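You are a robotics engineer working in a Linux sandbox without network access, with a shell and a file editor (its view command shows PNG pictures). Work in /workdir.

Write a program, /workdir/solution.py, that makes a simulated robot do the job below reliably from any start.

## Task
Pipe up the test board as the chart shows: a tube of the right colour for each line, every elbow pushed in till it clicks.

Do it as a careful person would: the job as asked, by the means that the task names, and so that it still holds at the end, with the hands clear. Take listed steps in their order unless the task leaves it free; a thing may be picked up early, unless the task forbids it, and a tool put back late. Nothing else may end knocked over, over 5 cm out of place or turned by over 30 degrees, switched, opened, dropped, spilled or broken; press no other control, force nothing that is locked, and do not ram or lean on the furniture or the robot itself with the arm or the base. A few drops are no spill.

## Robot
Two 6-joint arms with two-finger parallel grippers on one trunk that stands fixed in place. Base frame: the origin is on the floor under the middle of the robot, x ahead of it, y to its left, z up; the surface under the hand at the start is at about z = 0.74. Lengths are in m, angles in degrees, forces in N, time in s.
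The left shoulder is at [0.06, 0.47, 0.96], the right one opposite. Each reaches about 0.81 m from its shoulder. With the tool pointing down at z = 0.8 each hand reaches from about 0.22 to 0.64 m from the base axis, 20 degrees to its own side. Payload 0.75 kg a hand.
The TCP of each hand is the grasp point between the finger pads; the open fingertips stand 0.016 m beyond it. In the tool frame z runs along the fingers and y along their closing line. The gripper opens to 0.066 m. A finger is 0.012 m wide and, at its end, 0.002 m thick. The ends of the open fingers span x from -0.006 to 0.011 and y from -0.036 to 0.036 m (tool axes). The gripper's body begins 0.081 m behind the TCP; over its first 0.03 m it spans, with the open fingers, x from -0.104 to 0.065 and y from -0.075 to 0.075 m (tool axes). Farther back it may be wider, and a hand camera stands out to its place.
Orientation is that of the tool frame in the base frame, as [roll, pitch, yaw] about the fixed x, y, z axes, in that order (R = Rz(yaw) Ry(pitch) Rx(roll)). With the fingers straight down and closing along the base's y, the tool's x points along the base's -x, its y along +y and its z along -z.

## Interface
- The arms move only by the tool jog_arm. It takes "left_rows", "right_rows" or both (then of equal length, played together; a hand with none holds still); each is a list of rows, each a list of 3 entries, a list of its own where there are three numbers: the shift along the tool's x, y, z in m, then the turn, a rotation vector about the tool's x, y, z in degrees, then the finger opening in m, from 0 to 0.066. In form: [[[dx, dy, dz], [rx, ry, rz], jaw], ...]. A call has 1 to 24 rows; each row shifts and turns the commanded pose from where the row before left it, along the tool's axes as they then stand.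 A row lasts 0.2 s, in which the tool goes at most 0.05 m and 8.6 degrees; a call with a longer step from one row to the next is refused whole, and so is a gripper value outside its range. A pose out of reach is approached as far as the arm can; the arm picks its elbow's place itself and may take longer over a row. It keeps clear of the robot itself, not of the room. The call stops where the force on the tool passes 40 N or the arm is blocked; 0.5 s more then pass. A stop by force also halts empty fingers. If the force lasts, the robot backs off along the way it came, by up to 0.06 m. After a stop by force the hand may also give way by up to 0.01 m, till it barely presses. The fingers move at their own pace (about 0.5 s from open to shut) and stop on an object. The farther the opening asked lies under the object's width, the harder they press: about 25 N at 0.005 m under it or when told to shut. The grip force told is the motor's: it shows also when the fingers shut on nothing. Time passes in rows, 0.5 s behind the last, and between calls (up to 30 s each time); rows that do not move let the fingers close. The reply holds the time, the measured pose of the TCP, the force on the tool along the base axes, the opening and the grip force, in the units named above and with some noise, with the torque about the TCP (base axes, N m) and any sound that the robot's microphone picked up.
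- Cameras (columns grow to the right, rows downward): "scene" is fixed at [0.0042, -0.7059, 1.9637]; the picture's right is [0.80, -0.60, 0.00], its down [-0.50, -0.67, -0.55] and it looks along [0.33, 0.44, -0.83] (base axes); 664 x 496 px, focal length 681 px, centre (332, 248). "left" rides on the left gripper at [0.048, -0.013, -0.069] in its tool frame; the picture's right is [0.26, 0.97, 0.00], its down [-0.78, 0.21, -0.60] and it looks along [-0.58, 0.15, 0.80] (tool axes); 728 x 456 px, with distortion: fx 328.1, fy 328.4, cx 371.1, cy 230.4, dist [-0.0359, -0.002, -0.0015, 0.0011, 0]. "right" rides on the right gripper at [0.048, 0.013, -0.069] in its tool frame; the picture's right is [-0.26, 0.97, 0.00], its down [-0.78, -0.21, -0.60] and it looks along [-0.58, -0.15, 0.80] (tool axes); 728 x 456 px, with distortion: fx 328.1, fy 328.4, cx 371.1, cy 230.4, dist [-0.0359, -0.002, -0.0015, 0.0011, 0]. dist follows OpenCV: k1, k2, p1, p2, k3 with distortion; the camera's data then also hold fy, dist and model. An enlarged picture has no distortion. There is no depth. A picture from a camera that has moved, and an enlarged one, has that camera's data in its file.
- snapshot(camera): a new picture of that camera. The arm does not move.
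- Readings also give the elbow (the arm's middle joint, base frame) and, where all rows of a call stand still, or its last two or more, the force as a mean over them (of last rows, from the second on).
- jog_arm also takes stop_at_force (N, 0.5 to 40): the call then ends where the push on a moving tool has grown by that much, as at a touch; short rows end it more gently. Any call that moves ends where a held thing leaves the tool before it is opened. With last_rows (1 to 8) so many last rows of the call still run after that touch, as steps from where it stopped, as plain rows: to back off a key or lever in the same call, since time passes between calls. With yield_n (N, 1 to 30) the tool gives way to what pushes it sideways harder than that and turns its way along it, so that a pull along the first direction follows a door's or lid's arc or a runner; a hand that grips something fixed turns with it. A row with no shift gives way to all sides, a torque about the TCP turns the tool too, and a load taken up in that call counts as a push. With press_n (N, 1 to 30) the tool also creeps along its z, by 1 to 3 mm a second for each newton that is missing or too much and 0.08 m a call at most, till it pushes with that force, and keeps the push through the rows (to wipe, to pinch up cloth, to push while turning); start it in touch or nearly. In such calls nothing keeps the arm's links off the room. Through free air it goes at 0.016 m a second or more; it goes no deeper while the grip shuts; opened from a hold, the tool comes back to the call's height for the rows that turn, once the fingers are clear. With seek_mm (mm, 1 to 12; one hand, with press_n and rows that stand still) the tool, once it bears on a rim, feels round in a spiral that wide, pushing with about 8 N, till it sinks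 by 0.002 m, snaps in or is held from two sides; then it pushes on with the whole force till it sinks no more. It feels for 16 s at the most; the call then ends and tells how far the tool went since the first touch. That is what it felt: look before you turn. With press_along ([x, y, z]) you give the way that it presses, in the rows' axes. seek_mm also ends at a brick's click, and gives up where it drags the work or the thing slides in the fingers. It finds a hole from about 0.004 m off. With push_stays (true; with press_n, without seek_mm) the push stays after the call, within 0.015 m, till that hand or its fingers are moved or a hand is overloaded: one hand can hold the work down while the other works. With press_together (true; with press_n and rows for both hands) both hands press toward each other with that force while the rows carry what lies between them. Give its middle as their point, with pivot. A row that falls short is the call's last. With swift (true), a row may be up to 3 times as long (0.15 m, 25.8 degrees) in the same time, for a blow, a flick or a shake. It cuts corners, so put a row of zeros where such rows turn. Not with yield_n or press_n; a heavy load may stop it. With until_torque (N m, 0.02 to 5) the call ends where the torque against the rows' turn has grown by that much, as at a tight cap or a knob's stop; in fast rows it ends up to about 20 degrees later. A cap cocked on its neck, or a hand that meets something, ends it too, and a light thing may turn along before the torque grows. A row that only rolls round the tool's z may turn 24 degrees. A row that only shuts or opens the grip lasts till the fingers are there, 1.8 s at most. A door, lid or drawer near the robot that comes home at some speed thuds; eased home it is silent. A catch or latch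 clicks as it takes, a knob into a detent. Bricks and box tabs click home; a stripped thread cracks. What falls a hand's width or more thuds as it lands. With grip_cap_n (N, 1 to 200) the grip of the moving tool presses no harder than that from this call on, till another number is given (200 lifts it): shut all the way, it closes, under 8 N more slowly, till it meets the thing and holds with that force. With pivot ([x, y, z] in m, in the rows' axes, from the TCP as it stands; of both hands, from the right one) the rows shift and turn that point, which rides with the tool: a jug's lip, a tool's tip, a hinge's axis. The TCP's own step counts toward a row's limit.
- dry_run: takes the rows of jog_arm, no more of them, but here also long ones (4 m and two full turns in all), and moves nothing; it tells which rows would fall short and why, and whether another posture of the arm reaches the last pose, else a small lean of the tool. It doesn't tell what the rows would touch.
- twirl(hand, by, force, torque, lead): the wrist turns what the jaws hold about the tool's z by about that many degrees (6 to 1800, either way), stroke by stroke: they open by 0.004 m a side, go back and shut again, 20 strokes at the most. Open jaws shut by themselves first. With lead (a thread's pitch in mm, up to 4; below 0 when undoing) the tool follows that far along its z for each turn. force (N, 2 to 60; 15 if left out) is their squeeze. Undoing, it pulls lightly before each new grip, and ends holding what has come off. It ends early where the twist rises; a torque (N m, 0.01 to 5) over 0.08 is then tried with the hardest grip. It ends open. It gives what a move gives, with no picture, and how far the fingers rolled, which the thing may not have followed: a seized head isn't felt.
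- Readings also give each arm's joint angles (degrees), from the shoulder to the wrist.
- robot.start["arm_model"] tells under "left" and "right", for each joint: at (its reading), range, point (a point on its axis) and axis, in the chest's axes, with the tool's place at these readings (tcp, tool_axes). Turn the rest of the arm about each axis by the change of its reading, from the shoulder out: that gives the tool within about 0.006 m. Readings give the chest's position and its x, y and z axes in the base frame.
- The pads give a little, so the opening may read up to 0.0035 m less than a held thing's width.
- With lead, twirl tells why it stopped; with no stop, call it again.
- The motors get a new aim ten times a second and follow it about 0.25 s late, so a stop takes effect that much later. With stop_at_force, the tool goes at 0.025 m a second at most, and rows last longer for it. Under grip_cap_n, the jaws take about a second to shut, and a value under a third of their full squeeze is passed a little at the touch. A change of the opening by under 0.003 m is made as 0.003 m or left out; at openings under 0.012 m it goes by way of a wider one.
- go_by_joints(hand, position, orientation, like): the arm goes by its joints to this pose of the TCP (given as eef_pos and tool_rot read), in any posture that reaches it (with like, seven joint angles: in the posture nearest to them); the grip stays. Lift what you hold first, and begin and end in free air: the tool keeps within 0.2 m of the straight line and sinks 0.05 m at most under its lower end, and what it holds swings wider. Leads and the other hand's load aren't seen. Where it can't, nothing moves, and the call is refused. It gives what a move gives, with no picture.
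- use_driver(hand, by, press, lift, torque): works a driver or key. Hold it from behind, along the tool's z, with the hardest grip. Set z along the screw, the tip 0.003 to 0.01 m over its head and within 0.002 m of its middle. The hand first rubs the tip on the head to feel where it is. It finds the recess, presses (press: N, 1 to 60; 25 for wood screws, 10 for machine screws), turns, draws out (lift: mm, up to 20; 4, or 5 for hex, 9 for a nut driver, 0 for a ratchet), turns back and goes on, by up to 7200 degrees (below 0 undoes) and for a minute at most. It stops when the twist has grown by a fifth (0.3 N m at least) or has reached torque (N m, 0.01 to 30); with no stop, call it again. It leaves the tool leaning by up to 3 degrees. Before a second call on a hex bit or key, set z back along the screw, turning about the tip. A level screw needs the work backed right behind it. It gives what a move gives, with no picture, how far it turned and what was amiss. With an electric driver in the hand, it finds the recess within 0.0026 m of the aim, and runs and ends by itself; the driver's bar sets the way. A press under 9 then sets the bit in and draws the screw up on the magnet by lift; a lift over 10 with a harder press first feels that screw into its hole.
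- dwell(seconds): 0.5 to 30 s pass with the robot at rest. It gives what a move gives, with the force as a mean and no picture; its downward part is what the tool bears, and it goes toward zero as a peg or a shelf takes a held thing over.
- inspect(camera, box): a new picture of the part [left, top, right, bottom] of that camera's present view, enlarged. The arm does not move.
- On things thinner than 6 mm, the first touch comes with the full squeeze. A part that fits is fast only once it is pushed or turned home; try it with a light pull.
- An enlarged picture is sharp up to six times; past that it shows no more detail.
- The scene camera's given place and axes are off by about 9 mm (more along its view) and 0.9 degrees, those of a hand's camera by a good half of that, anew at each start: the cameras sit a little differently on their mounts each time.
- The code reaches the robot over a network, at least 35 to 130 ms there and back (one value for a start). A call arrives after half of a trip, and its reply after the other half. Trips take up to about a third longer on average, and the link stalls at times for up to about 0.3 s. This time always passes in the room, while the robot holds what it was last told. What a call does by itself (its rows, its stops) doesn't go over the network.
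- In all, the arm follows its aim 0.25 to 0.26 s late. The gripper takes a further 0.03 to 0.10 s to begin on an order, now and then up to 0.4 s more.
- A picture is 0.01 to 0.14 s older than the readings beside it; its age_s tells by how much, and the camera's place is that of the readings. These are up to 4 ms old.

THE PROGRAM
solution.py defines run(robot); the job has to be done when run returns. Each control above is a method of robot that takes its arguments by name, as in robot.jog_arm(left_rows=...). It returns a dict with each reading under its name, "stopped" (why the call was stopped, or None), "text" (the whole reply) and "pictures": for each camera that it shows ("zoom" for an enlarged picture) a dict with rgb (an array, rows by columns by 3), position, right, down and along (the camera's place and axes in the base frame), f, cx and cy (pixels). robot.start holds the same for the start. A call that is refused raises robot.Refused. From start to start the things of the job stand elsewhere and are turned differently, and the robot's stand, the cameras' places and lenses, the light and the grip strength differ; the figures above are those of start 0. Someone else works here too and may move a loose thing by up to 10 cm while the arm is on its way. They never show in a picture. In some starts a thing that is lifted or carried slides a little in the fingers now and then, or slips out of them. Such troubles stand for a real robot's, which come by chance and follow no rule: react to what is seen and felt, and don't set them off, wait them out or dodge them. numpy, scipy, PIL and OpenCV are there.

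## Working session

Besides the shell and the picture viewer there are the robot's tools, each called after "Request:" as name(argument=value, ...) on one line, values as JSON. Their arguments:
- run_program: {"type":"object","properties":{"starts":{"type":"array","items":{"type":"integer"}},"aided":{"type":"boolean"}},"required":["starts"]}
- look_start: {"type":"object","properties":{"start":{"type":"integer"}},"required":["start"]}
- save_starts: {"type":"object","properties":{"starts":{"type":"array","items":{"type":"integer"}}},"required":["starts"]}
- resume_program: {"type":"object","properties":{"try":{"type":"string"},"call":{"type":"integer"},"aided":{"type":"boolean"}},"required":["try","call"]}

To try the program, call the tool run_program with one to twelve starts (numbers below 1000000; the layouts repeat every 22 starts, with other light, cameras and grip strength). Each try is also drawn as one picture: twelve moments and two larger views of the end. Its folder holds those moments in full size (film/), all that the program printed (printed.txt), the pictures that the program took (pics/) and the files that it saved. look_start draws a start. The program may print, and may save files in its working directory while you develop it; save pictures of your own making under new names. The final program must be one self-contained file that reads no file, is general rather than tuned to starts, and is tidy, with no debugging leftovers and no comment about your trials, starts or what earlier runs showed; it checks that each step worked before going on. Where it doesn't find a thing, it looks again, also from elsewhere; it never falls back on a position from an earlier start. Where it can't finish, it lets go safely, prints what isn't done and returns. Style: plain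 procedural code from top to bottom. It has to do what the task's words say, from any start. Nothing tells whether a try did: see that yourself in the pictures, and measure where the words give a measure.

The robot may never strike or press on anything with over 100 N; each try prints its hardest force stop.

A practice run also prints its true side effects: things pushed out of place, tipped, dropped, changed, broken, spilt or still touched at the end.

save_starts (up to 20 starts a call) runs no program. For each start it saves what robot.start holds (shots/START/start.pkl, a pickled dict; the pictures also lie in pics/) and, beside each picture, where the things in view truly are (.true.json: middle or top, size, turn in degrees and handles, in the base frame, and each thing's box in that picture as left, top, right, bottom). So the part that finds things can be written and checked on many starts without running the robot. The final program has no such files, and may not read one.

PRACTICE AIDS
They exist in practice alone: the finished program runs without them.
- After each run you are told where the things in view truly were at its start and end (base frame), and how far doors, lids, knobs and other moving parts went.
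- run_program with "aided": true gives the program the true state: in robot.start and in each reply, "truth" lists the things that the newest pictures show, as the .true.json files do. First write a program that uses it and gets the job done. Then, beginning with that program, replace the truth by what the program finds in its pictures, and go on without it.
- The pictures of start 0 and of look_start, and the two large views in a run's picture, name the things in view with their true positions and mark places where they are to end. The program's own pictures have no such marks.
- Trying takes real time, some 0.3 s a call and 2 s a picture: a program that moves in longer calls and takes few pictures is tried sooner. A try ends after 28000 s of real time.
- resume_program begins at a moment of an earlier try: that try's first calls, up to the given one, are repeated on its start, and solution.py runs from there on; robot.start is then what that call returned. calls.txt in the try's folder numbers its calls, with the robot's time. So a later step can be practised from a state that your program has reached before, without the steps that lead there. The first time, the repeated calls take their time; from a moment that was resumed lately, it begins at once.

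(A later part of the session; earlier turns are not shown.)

```bash
cd /workdir && cat src/a_head.py src/b_move.py src/b_room.py
```

```text
"""Pipe up the pneumatic test board as its chart shows.

The hand cameras find the board, calibrate the arms on its ports and read the chart. Each tube is
then pinched off the table and passed between the hands till one holds an elbow by its body and the
other the far elbow by its stem. The first hand feels for the port's bore and pushes till it hears
the click, takes the second elbow over and seats it in the same way. Every step is checked by
picture, grip or sound; after a setback the work goes on from what the hands hold and the cameras see.

Lengths are in metres and angles in radians; a pose is a 4 x 4 matrix.
"""
import itertools
import time
from types import SimpleNamespace as Record

import cv2
import numpy as np
from scipy.spatial.transform import Rotation

cv2.setNumThreads(1)
DEG = np.pi / 180
HANDS = ("left", "right")
OTHER = {"left": "right", "right": "left"}
UP = np.array([0.0, 0.0, 1.0])
FLAT = np.array([1.0, 1.0, 0.0])
world = Record()  # all that the program knows; filled by begin()


class Setback(Exception):
    """A step did not work out; the caller makes things safe and tries again."""


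TROUBLES = Setback, ValueError, LookupError, cv2.error  # the others come of pictures that show nothing to go by


# ---------------------------------------------------------------- geometry

def unit(v):
    return v / np.maximum(np.linalg.norm(v, axis=-1, keepdims=True), 1e-12)


def length(v):
    return np.linalg.norm(v, axis=-1)


def turn(axis, angle):
    """Rotation matrices about the x, y or z axis (0, 1, 2)."""
    angle = np.asarray(angle, float)
    i, j = (axis + 1) % 3, (axis + 2) % 3
    rot = np.zeros(angle.shape + (3, 3))
    rot[..., axis, axis] = 1
    rot[..., i, i] = rot[..., j, j] = np.cos(angle)
    rot[..., j, i] = np.sin(angle)
    rot[..., i, j] = -rot[..., j, i]
    return rot


def frame(rot=np.eye(3), origin=(0, 0, 0)):
    rot, origin = np.asarray(rot, float), np.asarray(origin, float)
    pose = np.zeros(np.broadcast_shapes(rot.shape[:-2], origin.shape[:-1]) + (4, 4))
    pose[..., :3, :3], pose[..., :3, 3], pose[..., 3, 3] = rot, origin, 1
    return pose


def inverse(pose):
    rot = np.swapaxes(pose[..., :3, :3], -1, -2)
    return frame(rot, -(rot @ pose[..., :3, 3:])[..., 0])


def place(pose, points):
    """Points given in the frame(s) `pose`, in the outer frame."""
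    points = np.asarray(points, float)
    if points.ndim == 1:
        return pose[..., :3, :3] @ points + pose[..., :3, 3]
    return points @ np.swapaxes(pose[..., :3, :3], -1, -2) + pose[..., None, :3, 3]


def shifted(pose, shift):
    return frame(pose[..., :3, :3], pose[..., :3, 3] + shift)


def nudge(v):
    """The frame(s) of a rotation vector v[:3] and a shift v[3:6]."""
    rot = Rotation.from_rotvec(v[..., :3].reshape(-1, 3)).as_matrix()
    return frame(rot.reshape(v.shape[:-1] + (3, 3)), v[..., 3:6])


def rotvec(rot):
    return Rotation.from_matrix(rot).as_rotvec()


def nudge_between(a, b):
    """The six numbers of the nudge that takes the frame(s) a to b."""
    step = inverse(a) @ b
    return np.concatenate([rotvec(step[..., :3, :3]), step[..., :3, 3]], axis=-1)


def misfit(a, b):
    """Distance and angle between two poses."""
    return length(a[:3, 3] - b[:3, 3]), length(rotvec(a[:3, :3].T @ b[:3, :3]))


def angle_between(a, b):
    return np.arccos(np.clip(np.sum(unit(a) * unit(b), axis=-1), -1, 1))


def lattice(middle, half, step):
    return middle + np.stack(np.meshgrid(*[np.arange(-h, h + step / 2, step) for h in half], indexing="ij"), axis=-1)


def improve(x, errors, slack, stiffness):
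    """One robust Gauss-Newton step for the unknowns x, which `stiffness` ties to zero; and their cost before it."""
    probes = 0.0002 * np.eye(len(stiffness) + 1, len(stiffness), -1)
    error = errors(x[..., None, :] + probes)
    error, slope = error[..., 0, :], (error[..., 1:, :] - error[..., :1, :]) / 0.0002
    weighted = slope / (1 + (error[..., None, :] / slack) ** 2)
    step = np.linalg.solve(weighted @ np.swapaxes(slope, -1, -2) + np.diag(stiffness),
                           weighted @ error[..., None] + (stiffness * x)[..., None])[..., 0]
    return x - step, np.log1p((error / slack) ** 2).sum(axis=-1) + x ** 2 @ stiffness / slack ** 2


# ---------------------------------------------------------------- arm kinematics

SIDE = {"left": -1, "right": 1}
UPPER_ARM = np.array([0.05955, 0.0, 0.3])
FOREARM, WRIST_TO_TCP = 0.3, 0.1997
JOINT_LOW = np.array([-170, -30, 20, -168, 14, -170]) * DEG
JOINT_HIGH = np.array([170, 66, 152, 168, 121, 170]) * DEG


def arm_chain(hand, q):
    """The arm's middle joint, its wrist and the tool's pose at joint angles q."""
    side = SIDE[hand]
    base = turn(2, side * q[..., 0])
    fore = base @ turn(1, q[..., 1] + q[..., 2])
    rot = fore @ turn(2, side * q[..., 3]) @ turn(1, q[..., 4]) @ turn(2, side * q[..., 5])
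    middle = world.shoulder[hand] + base @ turn(1, q[..., 1]) @ UPPER_ARM
    wrist = middle + FOREARM * fore[..., 2]
    return middle, wrist, frame(rot, wrist + WRIST_TO_TCP * rot[..., 2])


def forward(hand, q):
    return arm_chain(hand, q)[2]


def solve_joints(hand, pose):
    """Joint angles for the tool pose(s), and the margin to the nearest joint limit."""
    side, upper = SIDE[hand], length(UPPER_ARM)
    kink = np.arctan2(UPPER_ARM[0], UPPER_ARM[2])
    wrist = pose[..., :3, 3] - WRIST_TO_TCP * pose[..., :3, 2] - world.shoulder[hand]
    cosine = (length(wrist) ** 2 - upper ** 2 - FOREARM ** 2) / (2 * upper * FOREARM)
    bend = np.arccos(np.clip(cosine, -1, 1))
    swing = np.arctan2(wrist[..., 1], wrist[..., 0])
    lean = (np.arctan2(length(wrist[..., :2]), wrist[..., 2])
            - np.arctan2(FOREARM * np.sin(bend), upper + FOREARM * np.cos(bend)))
    rest = np.swapaxes(turn(2, swing) @ turn(1, lean + bend), -1, -2) @ pose[..., :3, :3]
    q = np.stack([side * swing, lean - kink, bend + kink,
                  side * np.arctan2(rest[..., 1, 2], rest[..., 0, 2]),
                  np.arccos(np.clip(rest[..., 2, 2], -1, 1)),
                  side * np.arctan2(rest[..., 2, 1], -rest[..., 2, 0])], axis=-1)
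    return q, np.where(cosine > 1, -1.0, joint_margin(hand, q))


def joint_margin(hand, q):
    read = q - world.offset[hand]
    return np.minimum(read - JOINT_LOW, JOINT_HIGH - read).min(axis=-1)


def joints_for_reading(hand, near, pose):
    """The joint readings near `near` that go with the finer reading of the tool's pose."""
    poses = forward(hand, near + np.vstack([np.zeros(6), 1e-5 * np.eye(6)]))
    poses = np.concatenate([poses, pose[None]])
    gaps = np.hstack([(poses[1:, :3, 3] - poses[0, :3, 3]) / 1e-4,
                      rotvec(poses[1:, :3, :3] @ poses[0, :3, :3].T) / (0.04 * DEG)])
    slope = gaps[:6].T / 1e-5
    return near + np.linalg.solve(slope.T @ slope + np.eye(6) / (0.1 * DEG) ** 2, slope.T @ gaps[6])


def tool_pose(point, tilt, heading, roll):
    """The tool at `point`, tilted from straight down toward `heading`, rolled about itself."""
    return frame(turn(2, heading) @ turn(1, np.pi - np.asarray(tilt)) @ turn(2, roll), point)


# ---------------------------------------------------------------- moving

JAW_OPEN = 0.066
STICTION = np.array([0.15, 0.05, 0.36, 0.2, 0.2, 0.23]) * DEG  # half of each joint's dead band
DRAG = np.array([0, 1.42, 0.22, 0, 0, 0]) * DEG  # what a metre of lever adds to that
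SAG = np.array([0, 2.1, 1.35, 2.5, 1.2, 0]) * DEG  # how far each joint gives way for a metre of lever


def read_pose(reply, hand):
    rot = Rotation.from_euler("xyz", reply[hand + "_tool_rot"], degrees=True).as_matrix()
    return frame(rot, reply[hand + "_eef_pos"])


def listen(reply):
    """Keep in mind that an elbow was heard to click home or to pop out."""
    world.clicked |= "snap" in str(reply.get("heard"))
    if "pop" in str(reply.get("heard")):
        world.doubtful |= world.filled
    return reply


def take_readings(reply):
    world.reply, world.still = listen(reply), False
    for hand in HANDS:
        near = np.delete(reply[hand + "_joint angles"], 2) * DEG
        world.read[hand] = joints_for_reading(hand, near, read_pose(reply, hand))
    return reply


def joints(hand):
    return world.read[hand] + world.offset[hand]


def tool(hand):
    """Where the tool truly is."""
    return forward(hand, joints(hand))


def opening(hand):
    return world.reply[hand + "_opening"]


def slopes(hand, q, point=(0, 0, 0)):
    """How a point of the tool moves with each joint."""
    spots = place(forward(hand, q + 1e-5 * np.eye(7, 6, -1)), point)
    return (spots[1:] - spots[0]) / 1e-5


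def sag(hand, q):
    """How far each joint's command has to lead for the arm's weight alone."""
    return SAG * slopes(hand, q)[:, 2]


def stiction(hand, q):
    """How much farther each joint's command has to lead before the joint moves."""
    return STICTION + DRAG * np.abs(slopes(hand, q)[:, 2])


def rows_through(hand, path):
    """Rows that take a hand's command along joint angles; what rounding drops from a row goes into the next."""
    pose, rows = forward(hand, world.command[hand]), []
    for target in forward(hand, path):
        step = nudge_between(pose, target)
        shift, twist = step[3:].round(4), (step[:3] / DEG).round(1)
        rows.append([shift.tolist(), twist.tolist(), world.jaw[hand]])
        pose = pose @ nudge(np.append(twist * DEG, shift))
    world.command[hand] = solve_joints(hand, pose)[0]
    return rows


def postures_at(path, marks, places):
    """The joint angles at places on a path whose postures lie at `marks`."""
    return np.stack([np.interp(places, marks, column) for column in path.T], axis=1)


def rows_needed(hand, path, stride):
    """What share of a row each step of a fine path takes."""
    poses = forward(hand, path)
    steps = nudge_between(poses[:-1], poses[1:])
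    return np.maximum.reduce([length(steps[:, 3:]) / stride, length(steps[:, :3]) / (7.5 * DEG),
                              np.abs(np.diff(path, axis=0)).max(axis=1) / (12 * DEG)])


def send(paths, stride=0.04, rest=0):
    """Play paths of commanded joint angles, one for each hand that is to move; the hands keep in step."""
    paths = {hand: postures_at(np.vstack([world.command[hand], path]), np.linspace(0, 1, len(path) + 1), np.linspace(0, 1, 24 * len(path) + 1))
             for hand, path in paths.items()}
    marks = np.append(0, np.cumsum(np.max([rows_needed(hand, path, stride) for hand, path in paths.items()], axis=0) + 1e-9))
    count = int(marks[-1] * 1.05) + 1
    speed = np.concatenate([[0.5], np.ones(count - 1), [0.5]]) if count > 1 else np.ones(1)
    places = marks[-1] * np.append(np.cumsum(speed) / speed.sum(), np.ones(rest))
    for first in range(0, len(places), 24):
        jog({hand: rows_through(hand, postures_at(path, marks, places[first:first + 24])) for hand, path in paths.items()})


def jog(rows, **options):
    """Play rows; if they are cut short, give the arms a known command again."""
    try:
        reply = take_readings(world.robot.jog_arm(**{hand + "_rows": rows[hand] for hand in rows}, **options))
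        trouble = reply["stopped"] or next((key for key in reply if "out of reach" in key), None)
    except world.robot.Refused as refusal:
        trouble = str(refusal)
    if trouble:
        world.command, world.adrift = dict(world.read), set(HANDS)
        restart_commands()
        raise Setback(trouble)


def restart_commands():
    """Rows only tell steps, so send each arm whose command is in doubt to the pose that it has."""
    for hand in sorted(world.adrift):
        command = world.read[hand] + sag(hand, world.read[hand])
        pose = forward(hand, command)
        try:
            reply = world.robot.go_by_joints(hand=hand, position=pose[:3, 3].tolist(), like=world.reply[hand + "_joint angles"],
                                             orientation=Rotation.from_matrix(pose[:3, :3]).as_euler("xyz", degrees=True).tolist())
        except world.robot.Refused:
            note("REFUSED", hand)
            continue
        world.command[hand] = command
        if not take_readings(reply)["stopped"]:
            world.adrift.discard(hand)


def commands_for(hand, path):
    """Commands that bring the joints along `path` in spite of their weight and friction.

    A short correction had better fall short than overshoot."""
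    least, path = 0.8 if len(path) < 4 else 1, np.vstack([joints(hand), path])
    lead = world.command[hand] - world.read[hand] - sag(hand, path[0])
    commands = []
    for before, after in zip(path[:-1], path[1:]):
        step, band = after - before, stiction(hand, after)
        wanted = np.sign(step) * np.where(np.abs(step) > 2 * DEG, band, np.clip(np.sign(step) * lead, least * band, band + 0.45 * DEG))
        lead = lead + np.minimum(np.abs(step) / (0.1 * DEG), 1) * (wanted - lead)
        commands.append(after - world.offset[hand] + sag(hand, after) + lead)
    return np.array(commands)


def follow(paths, **options):
    """Move along paths of true joint angles."""
    send({hand: commands_for(hand, path) for hand, path in paths.items()}, **options)


def straight(hand, target, start=None):
    """Joint angles along the straight way to a tool pose, or None where it cannot be gone."""
    start = tool(hand) if start is None else start
    distance, angle = misfit(start, target)
    share = np.linspace(0, 1, int(max(distance / 0.02, angle / (8 * DEG))) + 2)[:, None]
    rot = Rotation.from_rotvec(share * rotvec(start[:3, :3].T @ target[:3, :3])).as_matrix()
    poses = frame(start[:3, :3] @ rot, start[:3, 3] + share * (target[:3, 3] - start[:3, 3]))
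    q, margin = solve_joints(hand, poses)
    if margin[1:].min() < min(margin[0], 0) - 3 * DEG or np.abs(np.diff(q, axis=0)).max() > 45 * DEG:
        return None
    return q[1:]


def glide(hand, target, **options):
    path = straight(hand, target)
    if path is None:
        raise Setback("a pose is out of reach")
    follow({hand: path}, **options)


def draw_back(hand, shift):
    """Shift a hand as far along a way as its arm allows."""
    for share in (1, 0.6, 0.3):
        path = straight(hand, shifted(tool(hand), share * shift))
        if path is not None:
            return follow({hand: path}, stride=0.02)


def settle(hand, target, tolerance=0.0008, tries=5):
    """Bring the fingertips to a pose in free air, correcting by the readings."""
    for _ in range(tries):
        distance, angle = misfit(tool(hand), target)
        if distance < tolerance and angle < 1.5 * DEG:
            break
        glide(hand, target, stride=0.015)
    return misfit(tool(hand), target)[0]


def set_jaw(hand, width, **options):
    world.jaw[hand] = float(width)
    jog({hand: [[[0, 0, 0], [0, 0, 0], float(width)]] * 2}, **options)


# ---------------------------------------------------------------- keeping clear

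TABLE_Z, PORT_HEIGHT = 0.74, 0.033
TIP = 0.016  # from the tool's point to the fingertips
# What is screwed to the table, in mm from the board: x from and to, y from and to, height.
FIXTURES = np.array([
    (-155, 170, -128, 98, 10), (-143, 163, -120, 92, 30),  # the board and its blocks
    (-27, 13, 43, 83, 42), (130, 158, -105, 12, 45), (4, 18, -114, -100, 37),  # gauge, cylinder, start button
    (-372, -180, 106, 137, 18), (-372, -180, -166, -134, 18), (194, 340, 106, 137, 18), (194, 340, -166, -134, 18),  # racks
    (-800, -440, 92, 140, 135), (-800, -460, -15, 35, 40), (-800, -440, -114, -60, 50)]) / 1000


def hand_balls(hand, jaw):
    """Balls (x, y, z, radius) in the tool's frame that fill the gripper; the fingers come first."""
    balls = []
    for z in (14.6, 11, 6, 0, -8, -18, -31, -46, -64):
        half, radius = min(6 + 0.3 * (16 - z), 25), min(1 + 0.22 * (16 - z), 15)
        balls += [(x, side * (jaw * 500 + radius), z, radius) for side in (-1, 1)
                  for x in np.linspace(radius - half, half - radius, int(0.7 * half / radius) + 1 + (z < 0))]
    balls += [(x, y, -95, 19) for x in (-6, 14) for y in (-61, -30, 0, 30, 61)]
    balls += [(53, 13 * SIDE[hand], -79, 16), (-87, -8, -116, 30), (-87, 8, -116, 30), (-48, 0, -122, 22),
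              (0, 0, -125, 30), (0, 0, -160, 40), (0, 0, -200, 40)]
    return np.array(balls) / 1000


FINGER_BALLS = int((hand_balls("left", 0)[:, 2] > -0.07).sum())


def arm_balls(hand, q, jaw=None):
    """Middles and radii of the balls that fill a hand and its forearm."""
    middle, wrist, pose = arm_chain(hand, q)
    balls = hand_balls(hand, opening(hand) if jaw is None else jaw)
    forearm = wrist[..., None, :] + np.linspace(0.15, 1, 6)[:, None] * (middle - wrist)[..., None, :]
    return np.concatenate([place(pose, balls[:, :3]), forearm], axis=-2), np.append(balls[:, 3], [0.04] * 6)


def ball_gaps(first, second):
    """The least gap between two sets of balls."""
    a, b = np.float32(first[0] - [0.45, 0, 0.9]), np.float32(second[0] - [0.45, 0, 0.9])
    squares = (a * a).sum(-1)[..., None] + (b * b).sum(-1)[..., None, :] - 2 * a @ np.swapaxes(b, -1, -2)
    return (np.sqrt(np.maximum(squares, 0)) - np.float32(first[1][:, None] + second[1])).min(axis=(-2, -1))


def box_distance(points, low, high):
    return length(np.maximum(np.maximum(np.asarray(low) - points, points - high), 0))


def room_distance(points):
    """How far points are from the table and from all that is fixed on it."""
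    flat = points.reshape(-1, 3)
    x, y, z = np.float32(place(inverse(world.board), flat) + PORT_HEIGHT * UP).T
    distance = np.minimum(z, box_distance(place(inverse(world.chart), flat), *world.chart_box))
    for left, right, front, back, top in np.float32(FIXTURES):
        distance = np.minimum(distance, np.sqrt((x - np.clip(x, left, right)) ** 2 + (y - np.clip(y, front, back)) ** 2
                                                + np.maximum(z - top, 0) ** 2))
    return distance.reshape(points.shape[:-1])


def floor_under(balls, margin):
    """The height of the highest fixed thing under each ball, or within a margin of it."""
    spots = place(inverse(world.board), balls[0])[..., None, :2]
    near = box_distance(spots, FIXTURES[:, [0, 2]], FIXTURES[:, [1, 3]]) < balls[1][:, None] + margin
    return TABLE_Z + (near * FIXTURES[:, 4]).max(axis=-1)


def stand_distance(points):
    """How far points are from the space that the robot keeps free round its own stand."""
    columns = [np.hypot(np.maximum(length((points - shoulder)[..., :2]) - 0.13, 0), np.maximum(points[..., 2] - 1.0, 0))
               for shoulder in world.shoulder.values()]
    return np.minimum.reduce(columns + [box_distance(points, (-1, -1, 0), (0.15, 1, TABLE_Z)) - 0.1,
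                                        box_distance(points, (-1, -0.35, 0), (-0.05, 0.35, 2))])


def room_gaps(balls):
    return (np.minimum(room_distance(balls[0]), stand_distance(balls[0])) - balls[1]).min(axis=-1)


def gaps_at(postures, jaws={}):
    """The least gap of the arms to the room and to one another; an arm not named stays as it is."""
    balls = {hand: arm_balls(hand, postures.get(hand, joints(hand)), jaws.get(hand)) for hand in HANDS}
    gaps = ball_gaps(balls["left"], balls["right"])
    for hand in postures:
        gaps = np.minimum(gaps, room_gaps(balls[hand]))
    return gaps


def reach_with_wrist(hand, points, wrists):
    """Joint angles that bring the tool to points with the wrist's three angles given."""
    upper, kink = length(UPPER_ARM), np.arctan2(UPPER_ARM[0], UPPER_ARM[2])
    fore = FOREARM * UP + WRIST_TO_TCP * (turn(2, SIDE[hand] * wrists[..., 0]) @ turn(1, wrists[..., 1]))[..., 2]
    span, crook = length(fore[..., ::2]), np.arctan2(fore[..., 0], fore[..., 2])
    x, y, z = np.moveaxis(points - world.shoulder[hand], -1, 0)
    out = np.sqrt(np.maximum(x * x + y * y - fore[..., 1] ** 2, 1e-6))
    bend = np.arccos(np.clip((out * out + z * z - upper ** 2 - span ** 2) / (2 * upper * span), -1, 1))
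    lean = np.arctan2(out, z) - np.arctan2(span * np.sin(bend), upper + span * np.cos(bend))
    swing = np.arctan2(y, x) - np.arctan2(fore[..., 1], out)
    return np.concatenate([np.stack([SIDE[hand] * swing, lean - kink, bend + kink - crook], axis=-1), wrists], axis=-1)


def leg(starts, ends):
    """Paths on which the tools go straight while the wrists turn evenly."""
    spans = {hand: [np.append(forward(hand, q)[:3, 3], q[3:]) for q in (starts[hand], ends[hand])] for hand in ends}
    count = max(length(b[:3] - a[:3]) / 0.015 + np.abs(b[3:] - a[3:]).max() / (7 * DEG) for a, b in spans.values())
    lines = {hand: np.linspace(a, b, int(count) + 2) for hand, (a, b) in spans.items()}
    return {hand: reach_with_wrist(hand, line[:, :3], line[:, 3:]) for hand, line in lines.items()}


def plan_route(goals, room=0.015):
    """Paths to goal postures that keep clear of everything and spare the tube, by way of a third posture if need be."""
    starts = {hand: joints(hand) for hand in goals}

    def slack(paths):
        margin = np.min([joint_margin(hand, path) for hand, path in paths.items()], axis=0)
        return np.array([gaps_at(paths) - room, load_slack(paths), 0.1 * margin])

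    first, last = (slack({hand: q[None] for hand, q in postures.items()}) for postures in (starts, goals))

    def shortfall(paths, low_start, low_end):
        values = slack(paths)
        steps = np.arange(values.shape[1])
        least = np.minimum(np.minimum(low_start + 0.002 * steps, low_end + 0.002 * steps[::-1]) - 0.002, 0)
        gaps, load, limits = (least - values).max(axis=1)
        return load if max(gaps, limits) <= 0 else np.inf

    direct = leg(starts, goals)
    strain = shortfall(direct, first, last)
    best, least_strain = (direct, strain) if strain < 0.02 else (None, 0.02)
    for attempt in range(250):
        if least_strain <= 0.00008 * attempt:
            break
        stray, share = min(0.2 + attempt / 60, 1.5), world.dice.choice([0, 1, world.dice.uniform(), world.dice.uniform()])
        together = world.dice.normal([0, 0, 0.05], 0.07, 3)
        via = {}
        for hand, path in direct.items():
            q = path[int(share * (len(path) - 1))]
            via[hand] = reach_with_wrist(hand, forward(hand, q)[:3, 3] + stray * (together + world.dice.normal(0, 0.04, 3)),
                                         q[3:] + stray * world.dice.normal(0, 0.6, 3))
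        if shortfall({hand: q[None] for hand, q in via.items()}, 0.002, 0.002) < least_strain:
            there, on = leg(starts, via), leg(via, goals)
            strain = shortfall(there, first, 0)
            if strain < least_strain and (strain := max(strain, shortfall(on, 0, last))) < least_strain:
                best, least_strain = {hand: np.vstack([there[hand], on[hand][1:]]) for hand in goals}, strain
    return best


TUBE_LENGTH = 0.268  # from the middle of one elbow to the other's
OUTLET = np.array([0.028, 0, 0])  # in an elbow's frame, where its tube can begin to bend
SPAN, TAUT = 0.187, 0.204  # how far two such outlets may be apart: at ease, and at the most


def outlet(hand, q):
    """Where the long part of the tube leaves a hand."""
    return place(forward(hand, q), world.grip[hand].outlet)


def load_slack(postures, hands=None):
    """How far the tube in the hands is from being pulled taut, dragged or wound round one of `hands`."""
    both = {hand: postures.get(hand, joints(hand)) for hand in HANDS}
    ends = [outlet(hand, both[hand]) for hand in holders()]
    slack = np.ones(np.broadcast_shapes(*[q.shape[:-1] for q in both.values()]))
    if not ends:
        return slack
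    hangs = len(ends) == 1 and world.anchor is None
    if len(ends) == 1:
        ends.append(ends[0] + world.hanging if hangs else world.anchor)
    share, chord = np.linspace(0, 1, 24), ends[1] - ends[0]
    tube = ends[0][..., None, :] + share[:, None] * chord[..., None, :], 0.004 + 0.015 * share * hangs
    carried = any(world.grip[hand] for hand in hands or postures)
    for hand in hands or (HANDS if carried else postures):
        slack = np.minimum(slack, ball_gaps(tube, arm_balls(hand, both[hand])) - (0 if world.grip[hand] else 0.008))
    if not carried:
        return slack
    for hand, way in zip(holders(), (1, -1)):
        ahead = np.sum(way * unit(chord) * forward(hand, both[hand])[..., :3, 2], axis=-1)
        slack = np.minimum(slack, 0.05 * (ahead + (0.3 if world.grip[hand].kind == "stem" else 0.65)))
    span = world.span - sum(world.grip[hand].spent for hand in holders())
    return np.minimum(slack, room_gaps(tube) - 0.04 if hangs else 2 * (span - length(chord)))


def lenience():
    """How much less slack will do, after mishaps."""
    return 0.005 * min(world.mishaps, 3)


def go(goals, **options):
    """Move the arms to goal postures; False if no way was found."""
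    restart_commands()
    paths = plan_route(goals)
    if paths:
        follow({hand: path[1:] for hand, path in paths.items()}, **options)
    return bool(paths)


def travel(hand, target, **options):
    q, margin = solve_joints(hand, target)
    if margin < -2 * DEG or not go({hand: q}, **options):
        raise Setback(f"the {hand} arm finds no free way")


def posture_cost(hand, poses):
    """Joint angles for tool poses and how awkward they are; infinite where out of reach."""
    q, margin = solve_joints(hand, poses)
    return q, np.where(margin > 3 * DEG, np.exp(-np.abs(margin) / (8 * DEG)), np.inf)


def best_postures(poses, costs, room=0.02, fixed={}):
    """Numbers and joint angles of the tool poses at which all is clear, the cheapest first."""
    postures = {}
    for hand in poses:
        postures[hand], awkward = posture_cost(hand, poses[hand])
        costs = costs + awkward + 0.15 * length(postures[hand] - joints(hand))
    order = np.argsort(costs)[:min(np.isfinite(costs).sum(), 1000)]
    for first in range(0, len(order), 100):
        batch = {hand: q[order[first:first + 100]] for hand, q in postures.items()}
        both = {**{hand: q[None] for hand, q in fixed.items()}, **batch}
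        clear = [room_gaps(arm_balls(hand, q)) > room for hand, q in batch.items()]
        clear += [ball_gaps(*[arm_balls(hand, both.get(hand, joints(hand))) for hand in HANDS]) > room, load_slack(both) > 0.002 - lenience()]
        for n in np.nonzero(np.all(clear, axis=0))[0]:
            yield order[first + n], {**fixed, **{hand: q[n] for hand, q in batch.items()}}


def go_to_first(choices, purpose, **options):
    """Go to the first of the postures to which there is a way, and return its number.

    A move without a purpose is one that can be done without."""
    for number, goals in itertools.islice(choices, 8):
        if go(goals, **options):
            return number
    if purpose:
        raise Setback("no way was found to " + purpose)
```

```bash
cd /workdir && cat src/g_take.py
```

```text
# ---------------------------------------------------------------- taking an elbow in the air

WIDTH = {"body": 0.013, "stem": 0.006, "tube": 0.004}
GRIPPED = {"body": np.zeros(3), "stem": np.array([0, 0, 0.028])}  # where the fingers close, in an elbow's frame
CORE = np.array([(0, 0, z) for z in (-4, 5, 13, 19, 24, 29)] + [(9, 0, 0), (16, 0, 0)]) / 1000
HANGING = 0.2  # how far under one outlet the tube's other elbow hangs
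LEAD = np.outer([0.02, 0.03, 0.042, 0.056], [1, 0, 0]), np.array([0.006, 0.009, 0.013, 0.018])  # where its tube may run
AROUND = np.vstack([np.zeros(3), np.eye(3), -np.eye(3)])


def pause(seconds):
    take_readings(world.robot.dwell(seconds=seconds))


def body_grasps(leans):
    """Tool poses, in an elbow's frame, that hold its body and leave the stem on the camera's side."""
    rot = turn(1, leans) @ turn(2, np.where(leans > 0, np.pi, 0))
    return frame(rot, -0.007 * rot[..., 2])


def stem_option():
    """The grip on an elbow's stem: its name, tool poses in the elbow's frame, and how much less good each one is."""
    slants, bearings, rolls = (v.ravel() * DEG for v in np.meshgrid([20, 40, 60, 75], np.arange(0, 360, 30), [180, 0]))
    rot = turn(2, bearings) @ turn(1, np.pi + slants) @ turn(2, rolls)
    return ("stem", frame(rot, GRIPPED["stem"] - (0.013 - 0.003 * np.sin(slants))[:, None] * rot[..., 2]),
            np.abs(slants - 40 * DEG) + (slants > 70 * DEG) + 0.6 * (rolls == 0) + 3 * np.maximum(0, -rot[:, 0, 2]))


def backed_off(pose, distance):
    return shifted(pose, -np.asarray(distance)[..., None] * pose[..., :3, 2])


def hand_at(hand, poses, jaw):
    balls = hand_balls(hand, jaw)
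    return place(poses, balls[:, :3]), balls[:, 3]


def clash_costs(taker, poses, jaw):
    """How close the hand, at these poses and on its way in, comes to the other hand as it is now."""
    other = hand_at(OTHER[taker], tool(OTHER[taker]), opening(OTHER[taker]))
    near, far = (ball_gaps(hand_at(taker, backed_off(poses, back), jaw), other) for back in (0, 0.05))
    bodies = ball_gaps(*[[part[..., FINGER_BALLS:, :], radii[FINGER_BALLS:]] for part, radii in (hand_at(taker, poses, jaw), other)])
    return np.where((near > 0.0025) & (np.minimum(far, bodies) > 0.012), 150 * np.maximum(0, 0.008 - near), np.inf)


def view_postures(hand, points, distance, eyes_before=(), dip=15, fixed={}):
    """Postures from which a camera sees points, about `dip` degrees below it and from a new side."""
    draw, grip, middle = world.dice.uniform, world.grip[hand], points.mean(axis=0)
    poses = aim_camera(hand, middle, distance * draw(0.85, 1.15, 5000), draw(10, 105, 5000) * DEG,
                       outward(hand, middle) + draw(-100, 100, 5000) * DEG, draw(-np.pi, np.pi, 5000),
                       draw(0.25, 0.45, (5000, 1)), draw(-0.65, 0.65, (5000, 1)) if grip else 0)
    poses = poses[np.isfinite(posture_cost(hand, poses)[1])]
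    eyes = (poses @ world.mount[hand])[:, :3, 3]
    own = hand_balls(hand, opening(hand))[:FINGER_BALLS]
    if grip:
        own = np.vstack([own, np.column_stack([place(grip.elbow, CORE), np.full(len(CORE), 0.007)]),
                         np.column_stack([place(grip.elbow, LEAD[0]), LEAD[1]])])
    q, shown = fixed.get(OTHER[hand], joints(OTHER[hand])), world.grip[OTHER[hand]]
    hidden = (is_hidden(eyes, points, (place(poses, own[:, :3]), own[:, 3] + 0.002))
              | is_hidden(eyes, points, arm_balls(OTHER[hand], q)))
    if shown and shown.kind != "tube":
        hidden |= is_hidden(eyes, points, (place(forward(OTHER[hand], q) @ shown.elbow, LEAD[0]), LEAD[1]))
    costs = 3 * (np.arcsin(unit(eyes - middle)[:, 2]) - dip * DEG) ** 2 + 4 * hidden.mean(axis=1)
    for eye_before in eyes_before:
        costs += 3 * np.maximum(0, np.abs(unit(middle - eyes) @ unit(middle - eye_before)) - 0.65)
    return best_postures({hand: poses}, costs + restlessness(len(costs)), 0.025, fixed)


def look_at(hand, points, distance, eyes_before=(), dip=15):
    go_to_first(view_postures(hand, points, distance, eyes_before, dip), "look at the elbow")


def restlessness(count):
    """Chance costs that grow with each mishap, so that a step is not tried the same way again."""
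    return world.dice.uniform(0, 0.05 + min(world.mishaps, 3), count)


def eye(hand):
    return camera_at(hand, joints(hand))[:3, 3]


def thickness(views, colour, points):
    """For each view, how deep the points lie within what has that colour."""
    depths = []
    for view in views:
        pixels = project(view, points)
        depth = sample(depth_in(has_colour(view, colour)), pixels) * pixel_size(view, points)
        depths.append(np.where(in_picture(view, pixels), depth, -0.01))
    return np.array(depths)


def elbow_votes(view, points):
    """For each point: 1 if the view shows something as thick as an elbow there, -1 if not, 0 if it cannot tell."""
    pixels, scale = project(view, points), pixel_size(view, points)
    inside = depth_in(has_colour(view, world.colour))
    size = 2 * int(0.01 / max(np.median(scale), 0.0002)) + 1
    depth, widest = (sample(image, pixels) * scale for image in (inside, cv2.dilate(inside, np.ones((size, size)))))
    votes = np.clip((depth - 0.003) / 0.002, -1, 1)
    dark = sample(softened(view).max(axis=-1), pixels) < 55
    return np.where((votes < 0) & dark, -0.3, votes) * (in_picture(view, pixels) & (scale > 0) & ((widest < 0.011) | (votes < 0)))


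def search_space(middle, reach):
    """Points within reach of `middle` at which a free elbow of the tube in work can be."""
    points = lattice(middle, (reach,) * 3, 0.004).reshape(-1, 3)
    points = points[length(points - middle) < reach]
    possible = room_distance(points) > 0.004
    for port in world.filled:
        if length(seat_of(port) - middle) > 0:
            possible &= length(points - seat_of(port) + BULK[2] * UP) > 0.017
    for hand in holders():
        possible &= length(points - outlet(hand, joints(hand))) < TUBE_LENGTH - 0.015
        if world.grip[hand].kind != "tube":
            possible &= length(points - place(held_elbow(hand), BULK)) > 0.024
    return points[possible]


def wait_till_still(hand, colour, point):
    """Wait till a hanging elbow has stopped swinging."""
    for _ in range(6):
        views = []
        for _ in range(3):
            views.append(close_up(hand, point, 0.06) or snapshot(hand))
            time.sleep(0.15)
        scale = pixel_size(views[0], point)
        depths = [depth_in(has_colour(view, colour)) * scale for view in views]
        thick = (depths[0] > 0.002) & (depths[0] < 0.007)
        swing = max(np.percentile(np.abs(depth - depths[0])[thick], 85) for depth in depths[1:]) if thick.any() else 0
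        note("swing", swing)
        if swing < 0.001:
            return
        pause(np.clip(swing * 2000, 3, 15))


def tube_near(views, elbow):
    """Points round an elbow at which all the views show its tube's colour."""
    around = lattice(place(elbow, BULK) + 0.02 * UP, (0.06, 0.06, 0.07), 0.0025).reshape(-1, 3)
    around = around[length(around - place(elbow, BULK)) > 0.022]
    return around[thickness(views, world.colour, around).min(axis=0) > 0]


def find_elbow(hand, middle, reach, dip=15):
    """The pose of the elbow that is within `reach` of `middle`, and points of the tube near it."""
    points, colour = search_space(middle, reach), world.colour
    if not len(points):
        raise Setback("there is no room for the elbow where it should be")
    score, views, details, spot = -0.5 * (length(points - middle) / reach) ** 2, [], [], middle
    set_jaw(hand, JAW_OPEN)
    for count in range(9):
        sure = count > 1 and score.max() > 1.1
        look_at(hand, spot + (0.02 if sure else min(reach, 0.05)) * AROUND, 0.18 if sure or reach < 0.03 else 0.28,
                [view.pose[:3, 3] for view in views[-2:]], dip)
        if not views:
            wait_till_still(hand, colour, middle)
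        views.append(snapshot(hand))
        details.append(views[-1])
        score += elbow_votes(views[-1], points)
        spot = points[(score > score.max() - 0.5) & (length(points - points[score.argmax()]) < 0.018)].mean(axis=0)
        note("spot", spot - middle, score.max())
        if score.max() < 1.1:
            continue
        details[-1] = close_up(hand, spot, 0.04) or views[-1]
        shown = [view for view in details if thickness([view], colour, spot[None]).min() > 0.001][-3:]
        if len(shown) == 3:
            elbow, share = sharpen_elbow(shown, colour, match_elbow(shown, colour, any_way_round(spot)))
            note("hanging", 0, share, elbow[:3, 3], "stem", elbow[:3, 2], "arm", elbow[:3, 0], views=shown, elbow=elbow)
            if share > 0.76 - 0.04 * min(count, 6):
                return elbow, tube_near(views[-3:], elbow)
            score[length(points - spot) < 0.025] -= 1.5 * (share < 0.3)
    note("LOST", views=views, elbow=frame(origin=middle))
    raise Setback("the elbow was not found")


def arrange(taker, shown, elbows, show_costs, grasps, grasp_costs, jaw, upward=3):
    """Choose among poses of the holding hand, each with the elbow's pose, and among grasps for the other; or None."""
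    holder = OTHER[taker]
    held, held_cost = posture_cost(holder, shown)
    held_cost = show_costs + np.where(show_costs < 0, 0, held_cost + 0.15 * length(held - joints(holder)))
    usable = np.nonzero(np.isfinite(held_cost))[0]
    usable = usable[(load_slack({holder: held[usable]}, [holder]) > -lenience()) | (show_costs[usable] < 0)]
    poses = elbows[usable, None] @ grasps
    (at, at_cost), (before, before_cost) = posture_cost(taker, poses), posture_cost(taker, backed_off(poses, 0.05))
    cost = grasp_costs + restlessness(len(grasps)) + at_cost + before_cost + upward * np.maximum(0, poses[..., 2, 2]) + held_cost[usable, None]
    order = np.argsort(cost, axis=None)[:min(np.isfinite(cost).sum(), 3000)]
    for first in range(0, len(order), 100):
        m, g = np.unravel_index(order[first:first + 100], cost.shape)
        near, far = ({holder: held[usable[m]], taker: q[m, g]} for q in (at, before))
        bodies = [(middles[:, FINGER_BALLS:], radii[FINGER_BALLS:]) for middles, radii in (arm_balls(hand, near[hand]) for hand in HANDS)]
        free = ((gaps_at(near, {taker: jaw}) > 0.0025) & (gaps_at(far, {taker: jaw}) > 0.012) & (ball_gaps(*bodies) > 0.012)
                & (np.minimum(*[room_gaps(balls) for balls in bodies]) > 0.04) & (load_slack(far, [taker]) > -lenience()))
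        if free.any():
            n = free.argmax()
            note("arranged", usable[m[n]], g[n], cost[m[n], g[n]], "taker z", poses[m[n], g[n], :3, 2], "holder z", shown[usable[m[n]], :3, 2])
            return usable[m[n]], grasps[g[n]]


def meeting_points(count, low=False):
    """Places over the board where both hands can work on an elbow; low ones for a hanging end."""
    if world.anchor is not None:
        return world.anchor + world.dice.uniform([-0.13, -0.13, 0.07], [0.06, 0.13, 0.18], (count, 3))
    return world.dice.uniform([0.34, -0.09, 1.07], [0.47, 0.09, 1.17], (count, 3)) - 0.18 * low * UP


def tube_costs(hand, grasps, jaw, seen, source):
    """How much the tube is in each grasp's way, given points on it and where it comes from, in the elbow's frame."""
    seen, chord = seen[::len(seen) // 150 + 1], np.linspace(0, source, 16)
    chord = chord[length(chord) > 0.07]
    tube = np.vstack([seen, chord, source]), np.concatenate([np.zeros(len(seen)), np.full(len(chord), 0.02), [0]])
    gaps = np.min([ball_gaps(hand_at(hand, backed_off(grasps, back), jaw), tube) for back in (0, 0.015, 0.03, 0.05)], axis=0)
    return 300 * np.maximum(0, 0.007 - gaps)


def refit(views, expected):
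    """The pose of an elbow that is about as expected, and the share of its outline that fits."""
    views = [view for view in views if view]
    if not views:
        return expected, 0
    fit = sharpen_elbow(views, world.colour, expected, expected)
    if fit[1] < 0.8:
        guesses = expected @ nudge(world.dice.normal(0, [0.15] * 3 + [0.003] * 3, (30, 6)))
        match = match_elbow(views, world.colour, guesses, expected, (60, 3e5))
        fit = max(fit, sharpen_elbow(views, world.colour, match, expected), key=lambda fit: fit[1])
    note("refit", fit[1], "shift", (inverse(expected) @ fit[0])[:3, 3] * 1000, "turn", rotvec(expected[:3, :3].T @ fit[0][:3, :3]) / DEG, views=views, elbow=fit[0])
    return fit


def squared_up(kind, elbow):
    """An elbow's pose in the tool's frame once the closing fingers have turned and centred it."""
    closing = np.eye(3)[1]
    across = elbow[:3, 1] * np.sign(elbow[1, 1]) if kind == "body" else unit(closing - elbow[1, 2] * elbow[:3, 2])
    rot = Rotation.from_rotvec(unit(np.cross(across, closing)) * angle_between(across, closing)).as_matrix() @ elbow[:3, :3]
    return frame(rot, place(elbow, GRIPPED[kind]) * [1, 0, 1] - rot @ GRIPPED[kind])


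def held_elbow(hand):
    return tool(hand) @ world.grip[hand].elbow


def hold(hand, kind, elbow):
    world.grip[hand] = Record(kind=kind, elbow=elbow, outlet=place(elbow, OUTLET), way=elbow[:3, 0], spent=0)


def holders():
    return [hand for hand in HANDS if world.grip[hand]]


def let_go(hand):
    """Open a hand and draw it back along its fingers."""
    if world.grip[hand]:
        world.grip[hand], world.hanging = None, -HANGING * UP
    set_jaw(hand, min(opening(hand) + 0.014, JAW_OPEN))
    draw_back(hand, -0.05 * tool(hand)[:3, 2])


def check_grips():
    for hand in holders():
        if opening(hand) < WIDTH[world.grip[hand].kind] - 0.0032:
            if holders() == [hand]:
                world.strayed.add(world.colour)
            let_go(hand)
            raise Setback(f"the tube slipped out of the {hand} hand")


def views_of_held(holder):
    return [close_up(hand, place(held_elbow(holder), [0, 0, 0.012]), 0.03) for hand in HANDS]


def see_held(holder, views):
    """Measure anew how the elbow sits in a hand; it may have swung round between the fingers."""
    check_grips()
    grip = world.grip[holder]
    expected = squared_up(grip.kind, grip.elbow)
    elbow, share = refit(views, tool(holder) @ expected)
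    if share < 0.72 and any(views):
        pivot, shown = place(expected, GRIPPED[grip.kind]), [view for view in views if view]
        swings, spins = (v.ravel() * DEG for v in np.meshgrid(np.arange(-90, 91, 15), np.arange(0, 360, 45 if grip.kind == "stem" else 360)))
        guesses = tool(holder) @ frame(turn(1, swings), pivot) @ shifted(expected, -pivot) @ frame(turn(2, spins))
        swung, swung_share = sharpen_elbow(shown, world.colour, match_elbow(shown, world.colour, guesses))
        note("swung", swung_share, misfit(swung, elbow)[1] / DEG, views=shown, elbow=swung)
        if swung_share > max(share + 0.12, 0.6):
            elbow, share = swung, swung_share
    if share < (0.5 - 0.05 * world.mishaps if grip.kind == "stem" else 0.3):
        raise Setback("the elbow is not in the fingers as it should be")
    hold(holder, grip.kind, inverse(tool(holder)) @ elbow)


def close_on(taker, elbow, grasp, kind):
    """Go in from where the hand waits, look once more, and close on the elbow."""
    waiting, spot = tool(taker), place(elbow, GRIPPED[kind])
    glide(taker, backed_off(elbow @ grasp, 0.013), stride=0.015)
    seen, share = refit([close_up(taker, place(elbow, [0, 0, 0.012]), 0.035)], elbow)
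    shift, sight = place(seen, GRIPPED[kind]) - spot, unit(spot - eye(taker))
    note("last", share, "along", shift @ sight * 1000, "across", length(np.cross(shift, sight)) * 1000, kind)
    shift -= 0.6 * sight * (shift @ sight)
    if share < 0.4 - 0.03 * world.mishaps or length(shift) > 0.008:
        glide(taker, waiting, stride=0.015)
        raise Setback("the elbow is not where it was")
    elbow = shifted(elbow, shift)
    glide(taker, elbow @ grasp, stride=0.008)
    settle(taker, elbow @ grasp, 0.0013, 3)
    note("settled", misfit(tool(taker), elbow @ grasp)[0])
    expected = squared_up(kind, inverse(tool(taker)) @ elbow)
    set_jaw(taker, 0)
    note("opening", opening(taker))
    if not -0.0028 < opening(taker) - WIDTH[kind] < 0.0012:
        let_go(taker)
        raise Setback("the fingers missed the elbow")
    hold(taker, kind, expected)


def take_standing(hand, elbow, tube):
    """Take an elbow that stands in a hole by its body, given points on its tube."""
    grasps, jaw = body_grasps(np.array([-50, -40, -30, -20, -10, 10, 20, 30, 40, 50]) * DEG), WIDTH["body"] + 0.014
    grasps = np.concatenate([grasps, grasps @ frame(turn(2, np.pi))])
    poses = elbow @ grasps
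    q, costs = posture_cost(hand, poses)
    costs += (posture_cost(hand, backed_off(poses, 0.05))[1] + 300 * np.maximum(0, 0.008 - room_gaps(arm_balls(hand, q, jaw)))
              + (np.arange(20) >= 10) + 2 * np.abs(grasps[:, 0, 2] - 0.4) + restlessness(20))
    if len(tube):
        costs += 300 * np.maximum(0, 0.003 - ball_gaps(hand_at(hand, poses, jaw), (tube, np.zeros(len(tube)))))
    set_jaw(hand, jaw)
    choice = go_to_first(best_postures({hand: backed_off(poses, 0.05)}, costs), "the standing elbow")
    close_on(hand, elbow, grasps[choice], "body")


def free_end(holder, hangs):
    """The middle and the reach of the space in which a free end of the held tube must be."""
    grip = world.grip[holder]
    if hangs:
        return outlet(holder, joints(holder)) + world.hanging, 0.17
    return place(tool(holder), 0.35 * grip.stub + 0.65 * grip.outlet) - 0.012 * UP, grip.spent + 0.025


def take_free_end(taker, options, hangs):
    """Take the elbow that hangs from the other hand, or else the one that sticks out of it.

    Each option is a kind of grip with its grasps and their costs; the first that can be done is used."""
    holder = OTHER[taker]
    limp = hangs or world.grip[holder].spent > 0.065
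    for _ in range(4):
        check_grips()
        elbow, tube = find_elbow(taker, *free_end(holder, hangs))
        now, source = tool(holder), outlet(holder, joints(holder))
        swivel, lean = turn(2, world.dice.uniform(-np.pi, np.pi, 4000)), world.dice.normal(0, [0.4, 0.4, 0], (4000, 3))
        spots = meeting_points(4000, hangs) - (limp and not hangs) * 0.05 * UP
        lean *= 0.4 if limp and not hangs else 1
        swivel[0], lean[0], spots[0] = np.eye(3), 0, elbow[:3, 3]
        turned = swivel @ Rotation.from_rotvec(lean).as_matrix()
        carried = swivel if limp else turned
        shown = frame(turned @ now[:3, :3], spots - carried @ (elbow[:3, 3] - now[:3, 3]))
        elbows = frame(carried @ elbow[:3, :3], spots)
        if hangs:
            world.hanging = elbow[:3, 3] - source
        for kind, grasps, costs in options:
            jaw = WIDTH[kind] + 0.022
            costs = (costs + tube_costs(taker, grasps, jaw, place(inverse(elbow), tube), place(inverse(elbow), source))
                     + clash_costs(taker, elbow @ grasps, jaw))
            plan = arrange(taker, shown, elbows, np.append(-1.5, length(lean[1:])), grasps, costs, jaw, 0.5 if hangs else 3)
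            if plan:
                break
        else:
            raise Setback("no way to take the elbow was found")
        choice, grasp = plan
        if choice == 0:
            set_jaw(taker, jaw)
            travel(taker, backed_off(elbow @ grasp, 0.05))
            return close_on(taker, elbow, grasp, kind)
        make_room(taker)
        travel(holder, shown[choice], stride=0.02)
        if hangs:
            world.hanging = elbows[choice, :3, 3] - outlet(holder, joints(holder))
    raise Setback("the elbow does not hang as needed")


def take_over(taker, kind, grasps, costs):
    """Take the elbow out of the other hand."""
    holder, jaw = OTHER[taker], WIDTH[kind] + 0.018
    set_jaw(taker, jaw)
    look_at(taker, place(held_elbow(holder), CORE), 0.17, [eye(holder)])
    see_held(holder, views_of_held(holder))
    elbows = frame(Rotation.random(6000, random_state=world.dice).as_matrix(), meeting_points(6000))
    shown = elbows @ inverse(world.grip[holder].elbow)
    toward = -UP if world.anchor is None else unit(world.anchor - elbows[:, :3, 3])
    costs = costs + clash_costs(taker, held_elbow(holder) @ grasps, jaw)
    plan = arrange(taker, shown, elbows, 1 - np.sum(elbows[:, :3, 0] * toward, axis=1), grasps, costs, jaw)
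    if not plan:
        raise Setback("no way to pass the elbow on was found")
    choice, grasp = plan
    waiting = backed_off(elbows[choice] @ grasp, 0.05)
    if not go({holder: solve_joints(holder, shown[choice])[0], taker: solve_joints(taker, waiting)[0]}, stride=0.03):
        make_room(taker)
        travel(holder, shown[choice], stride=0.03)
        travel(taker, waiting)
    see_held(holder, views_of_held(holder))
    close_on(taker, held_elbow(holder), grasp, kind)
    let_go(holder)
```

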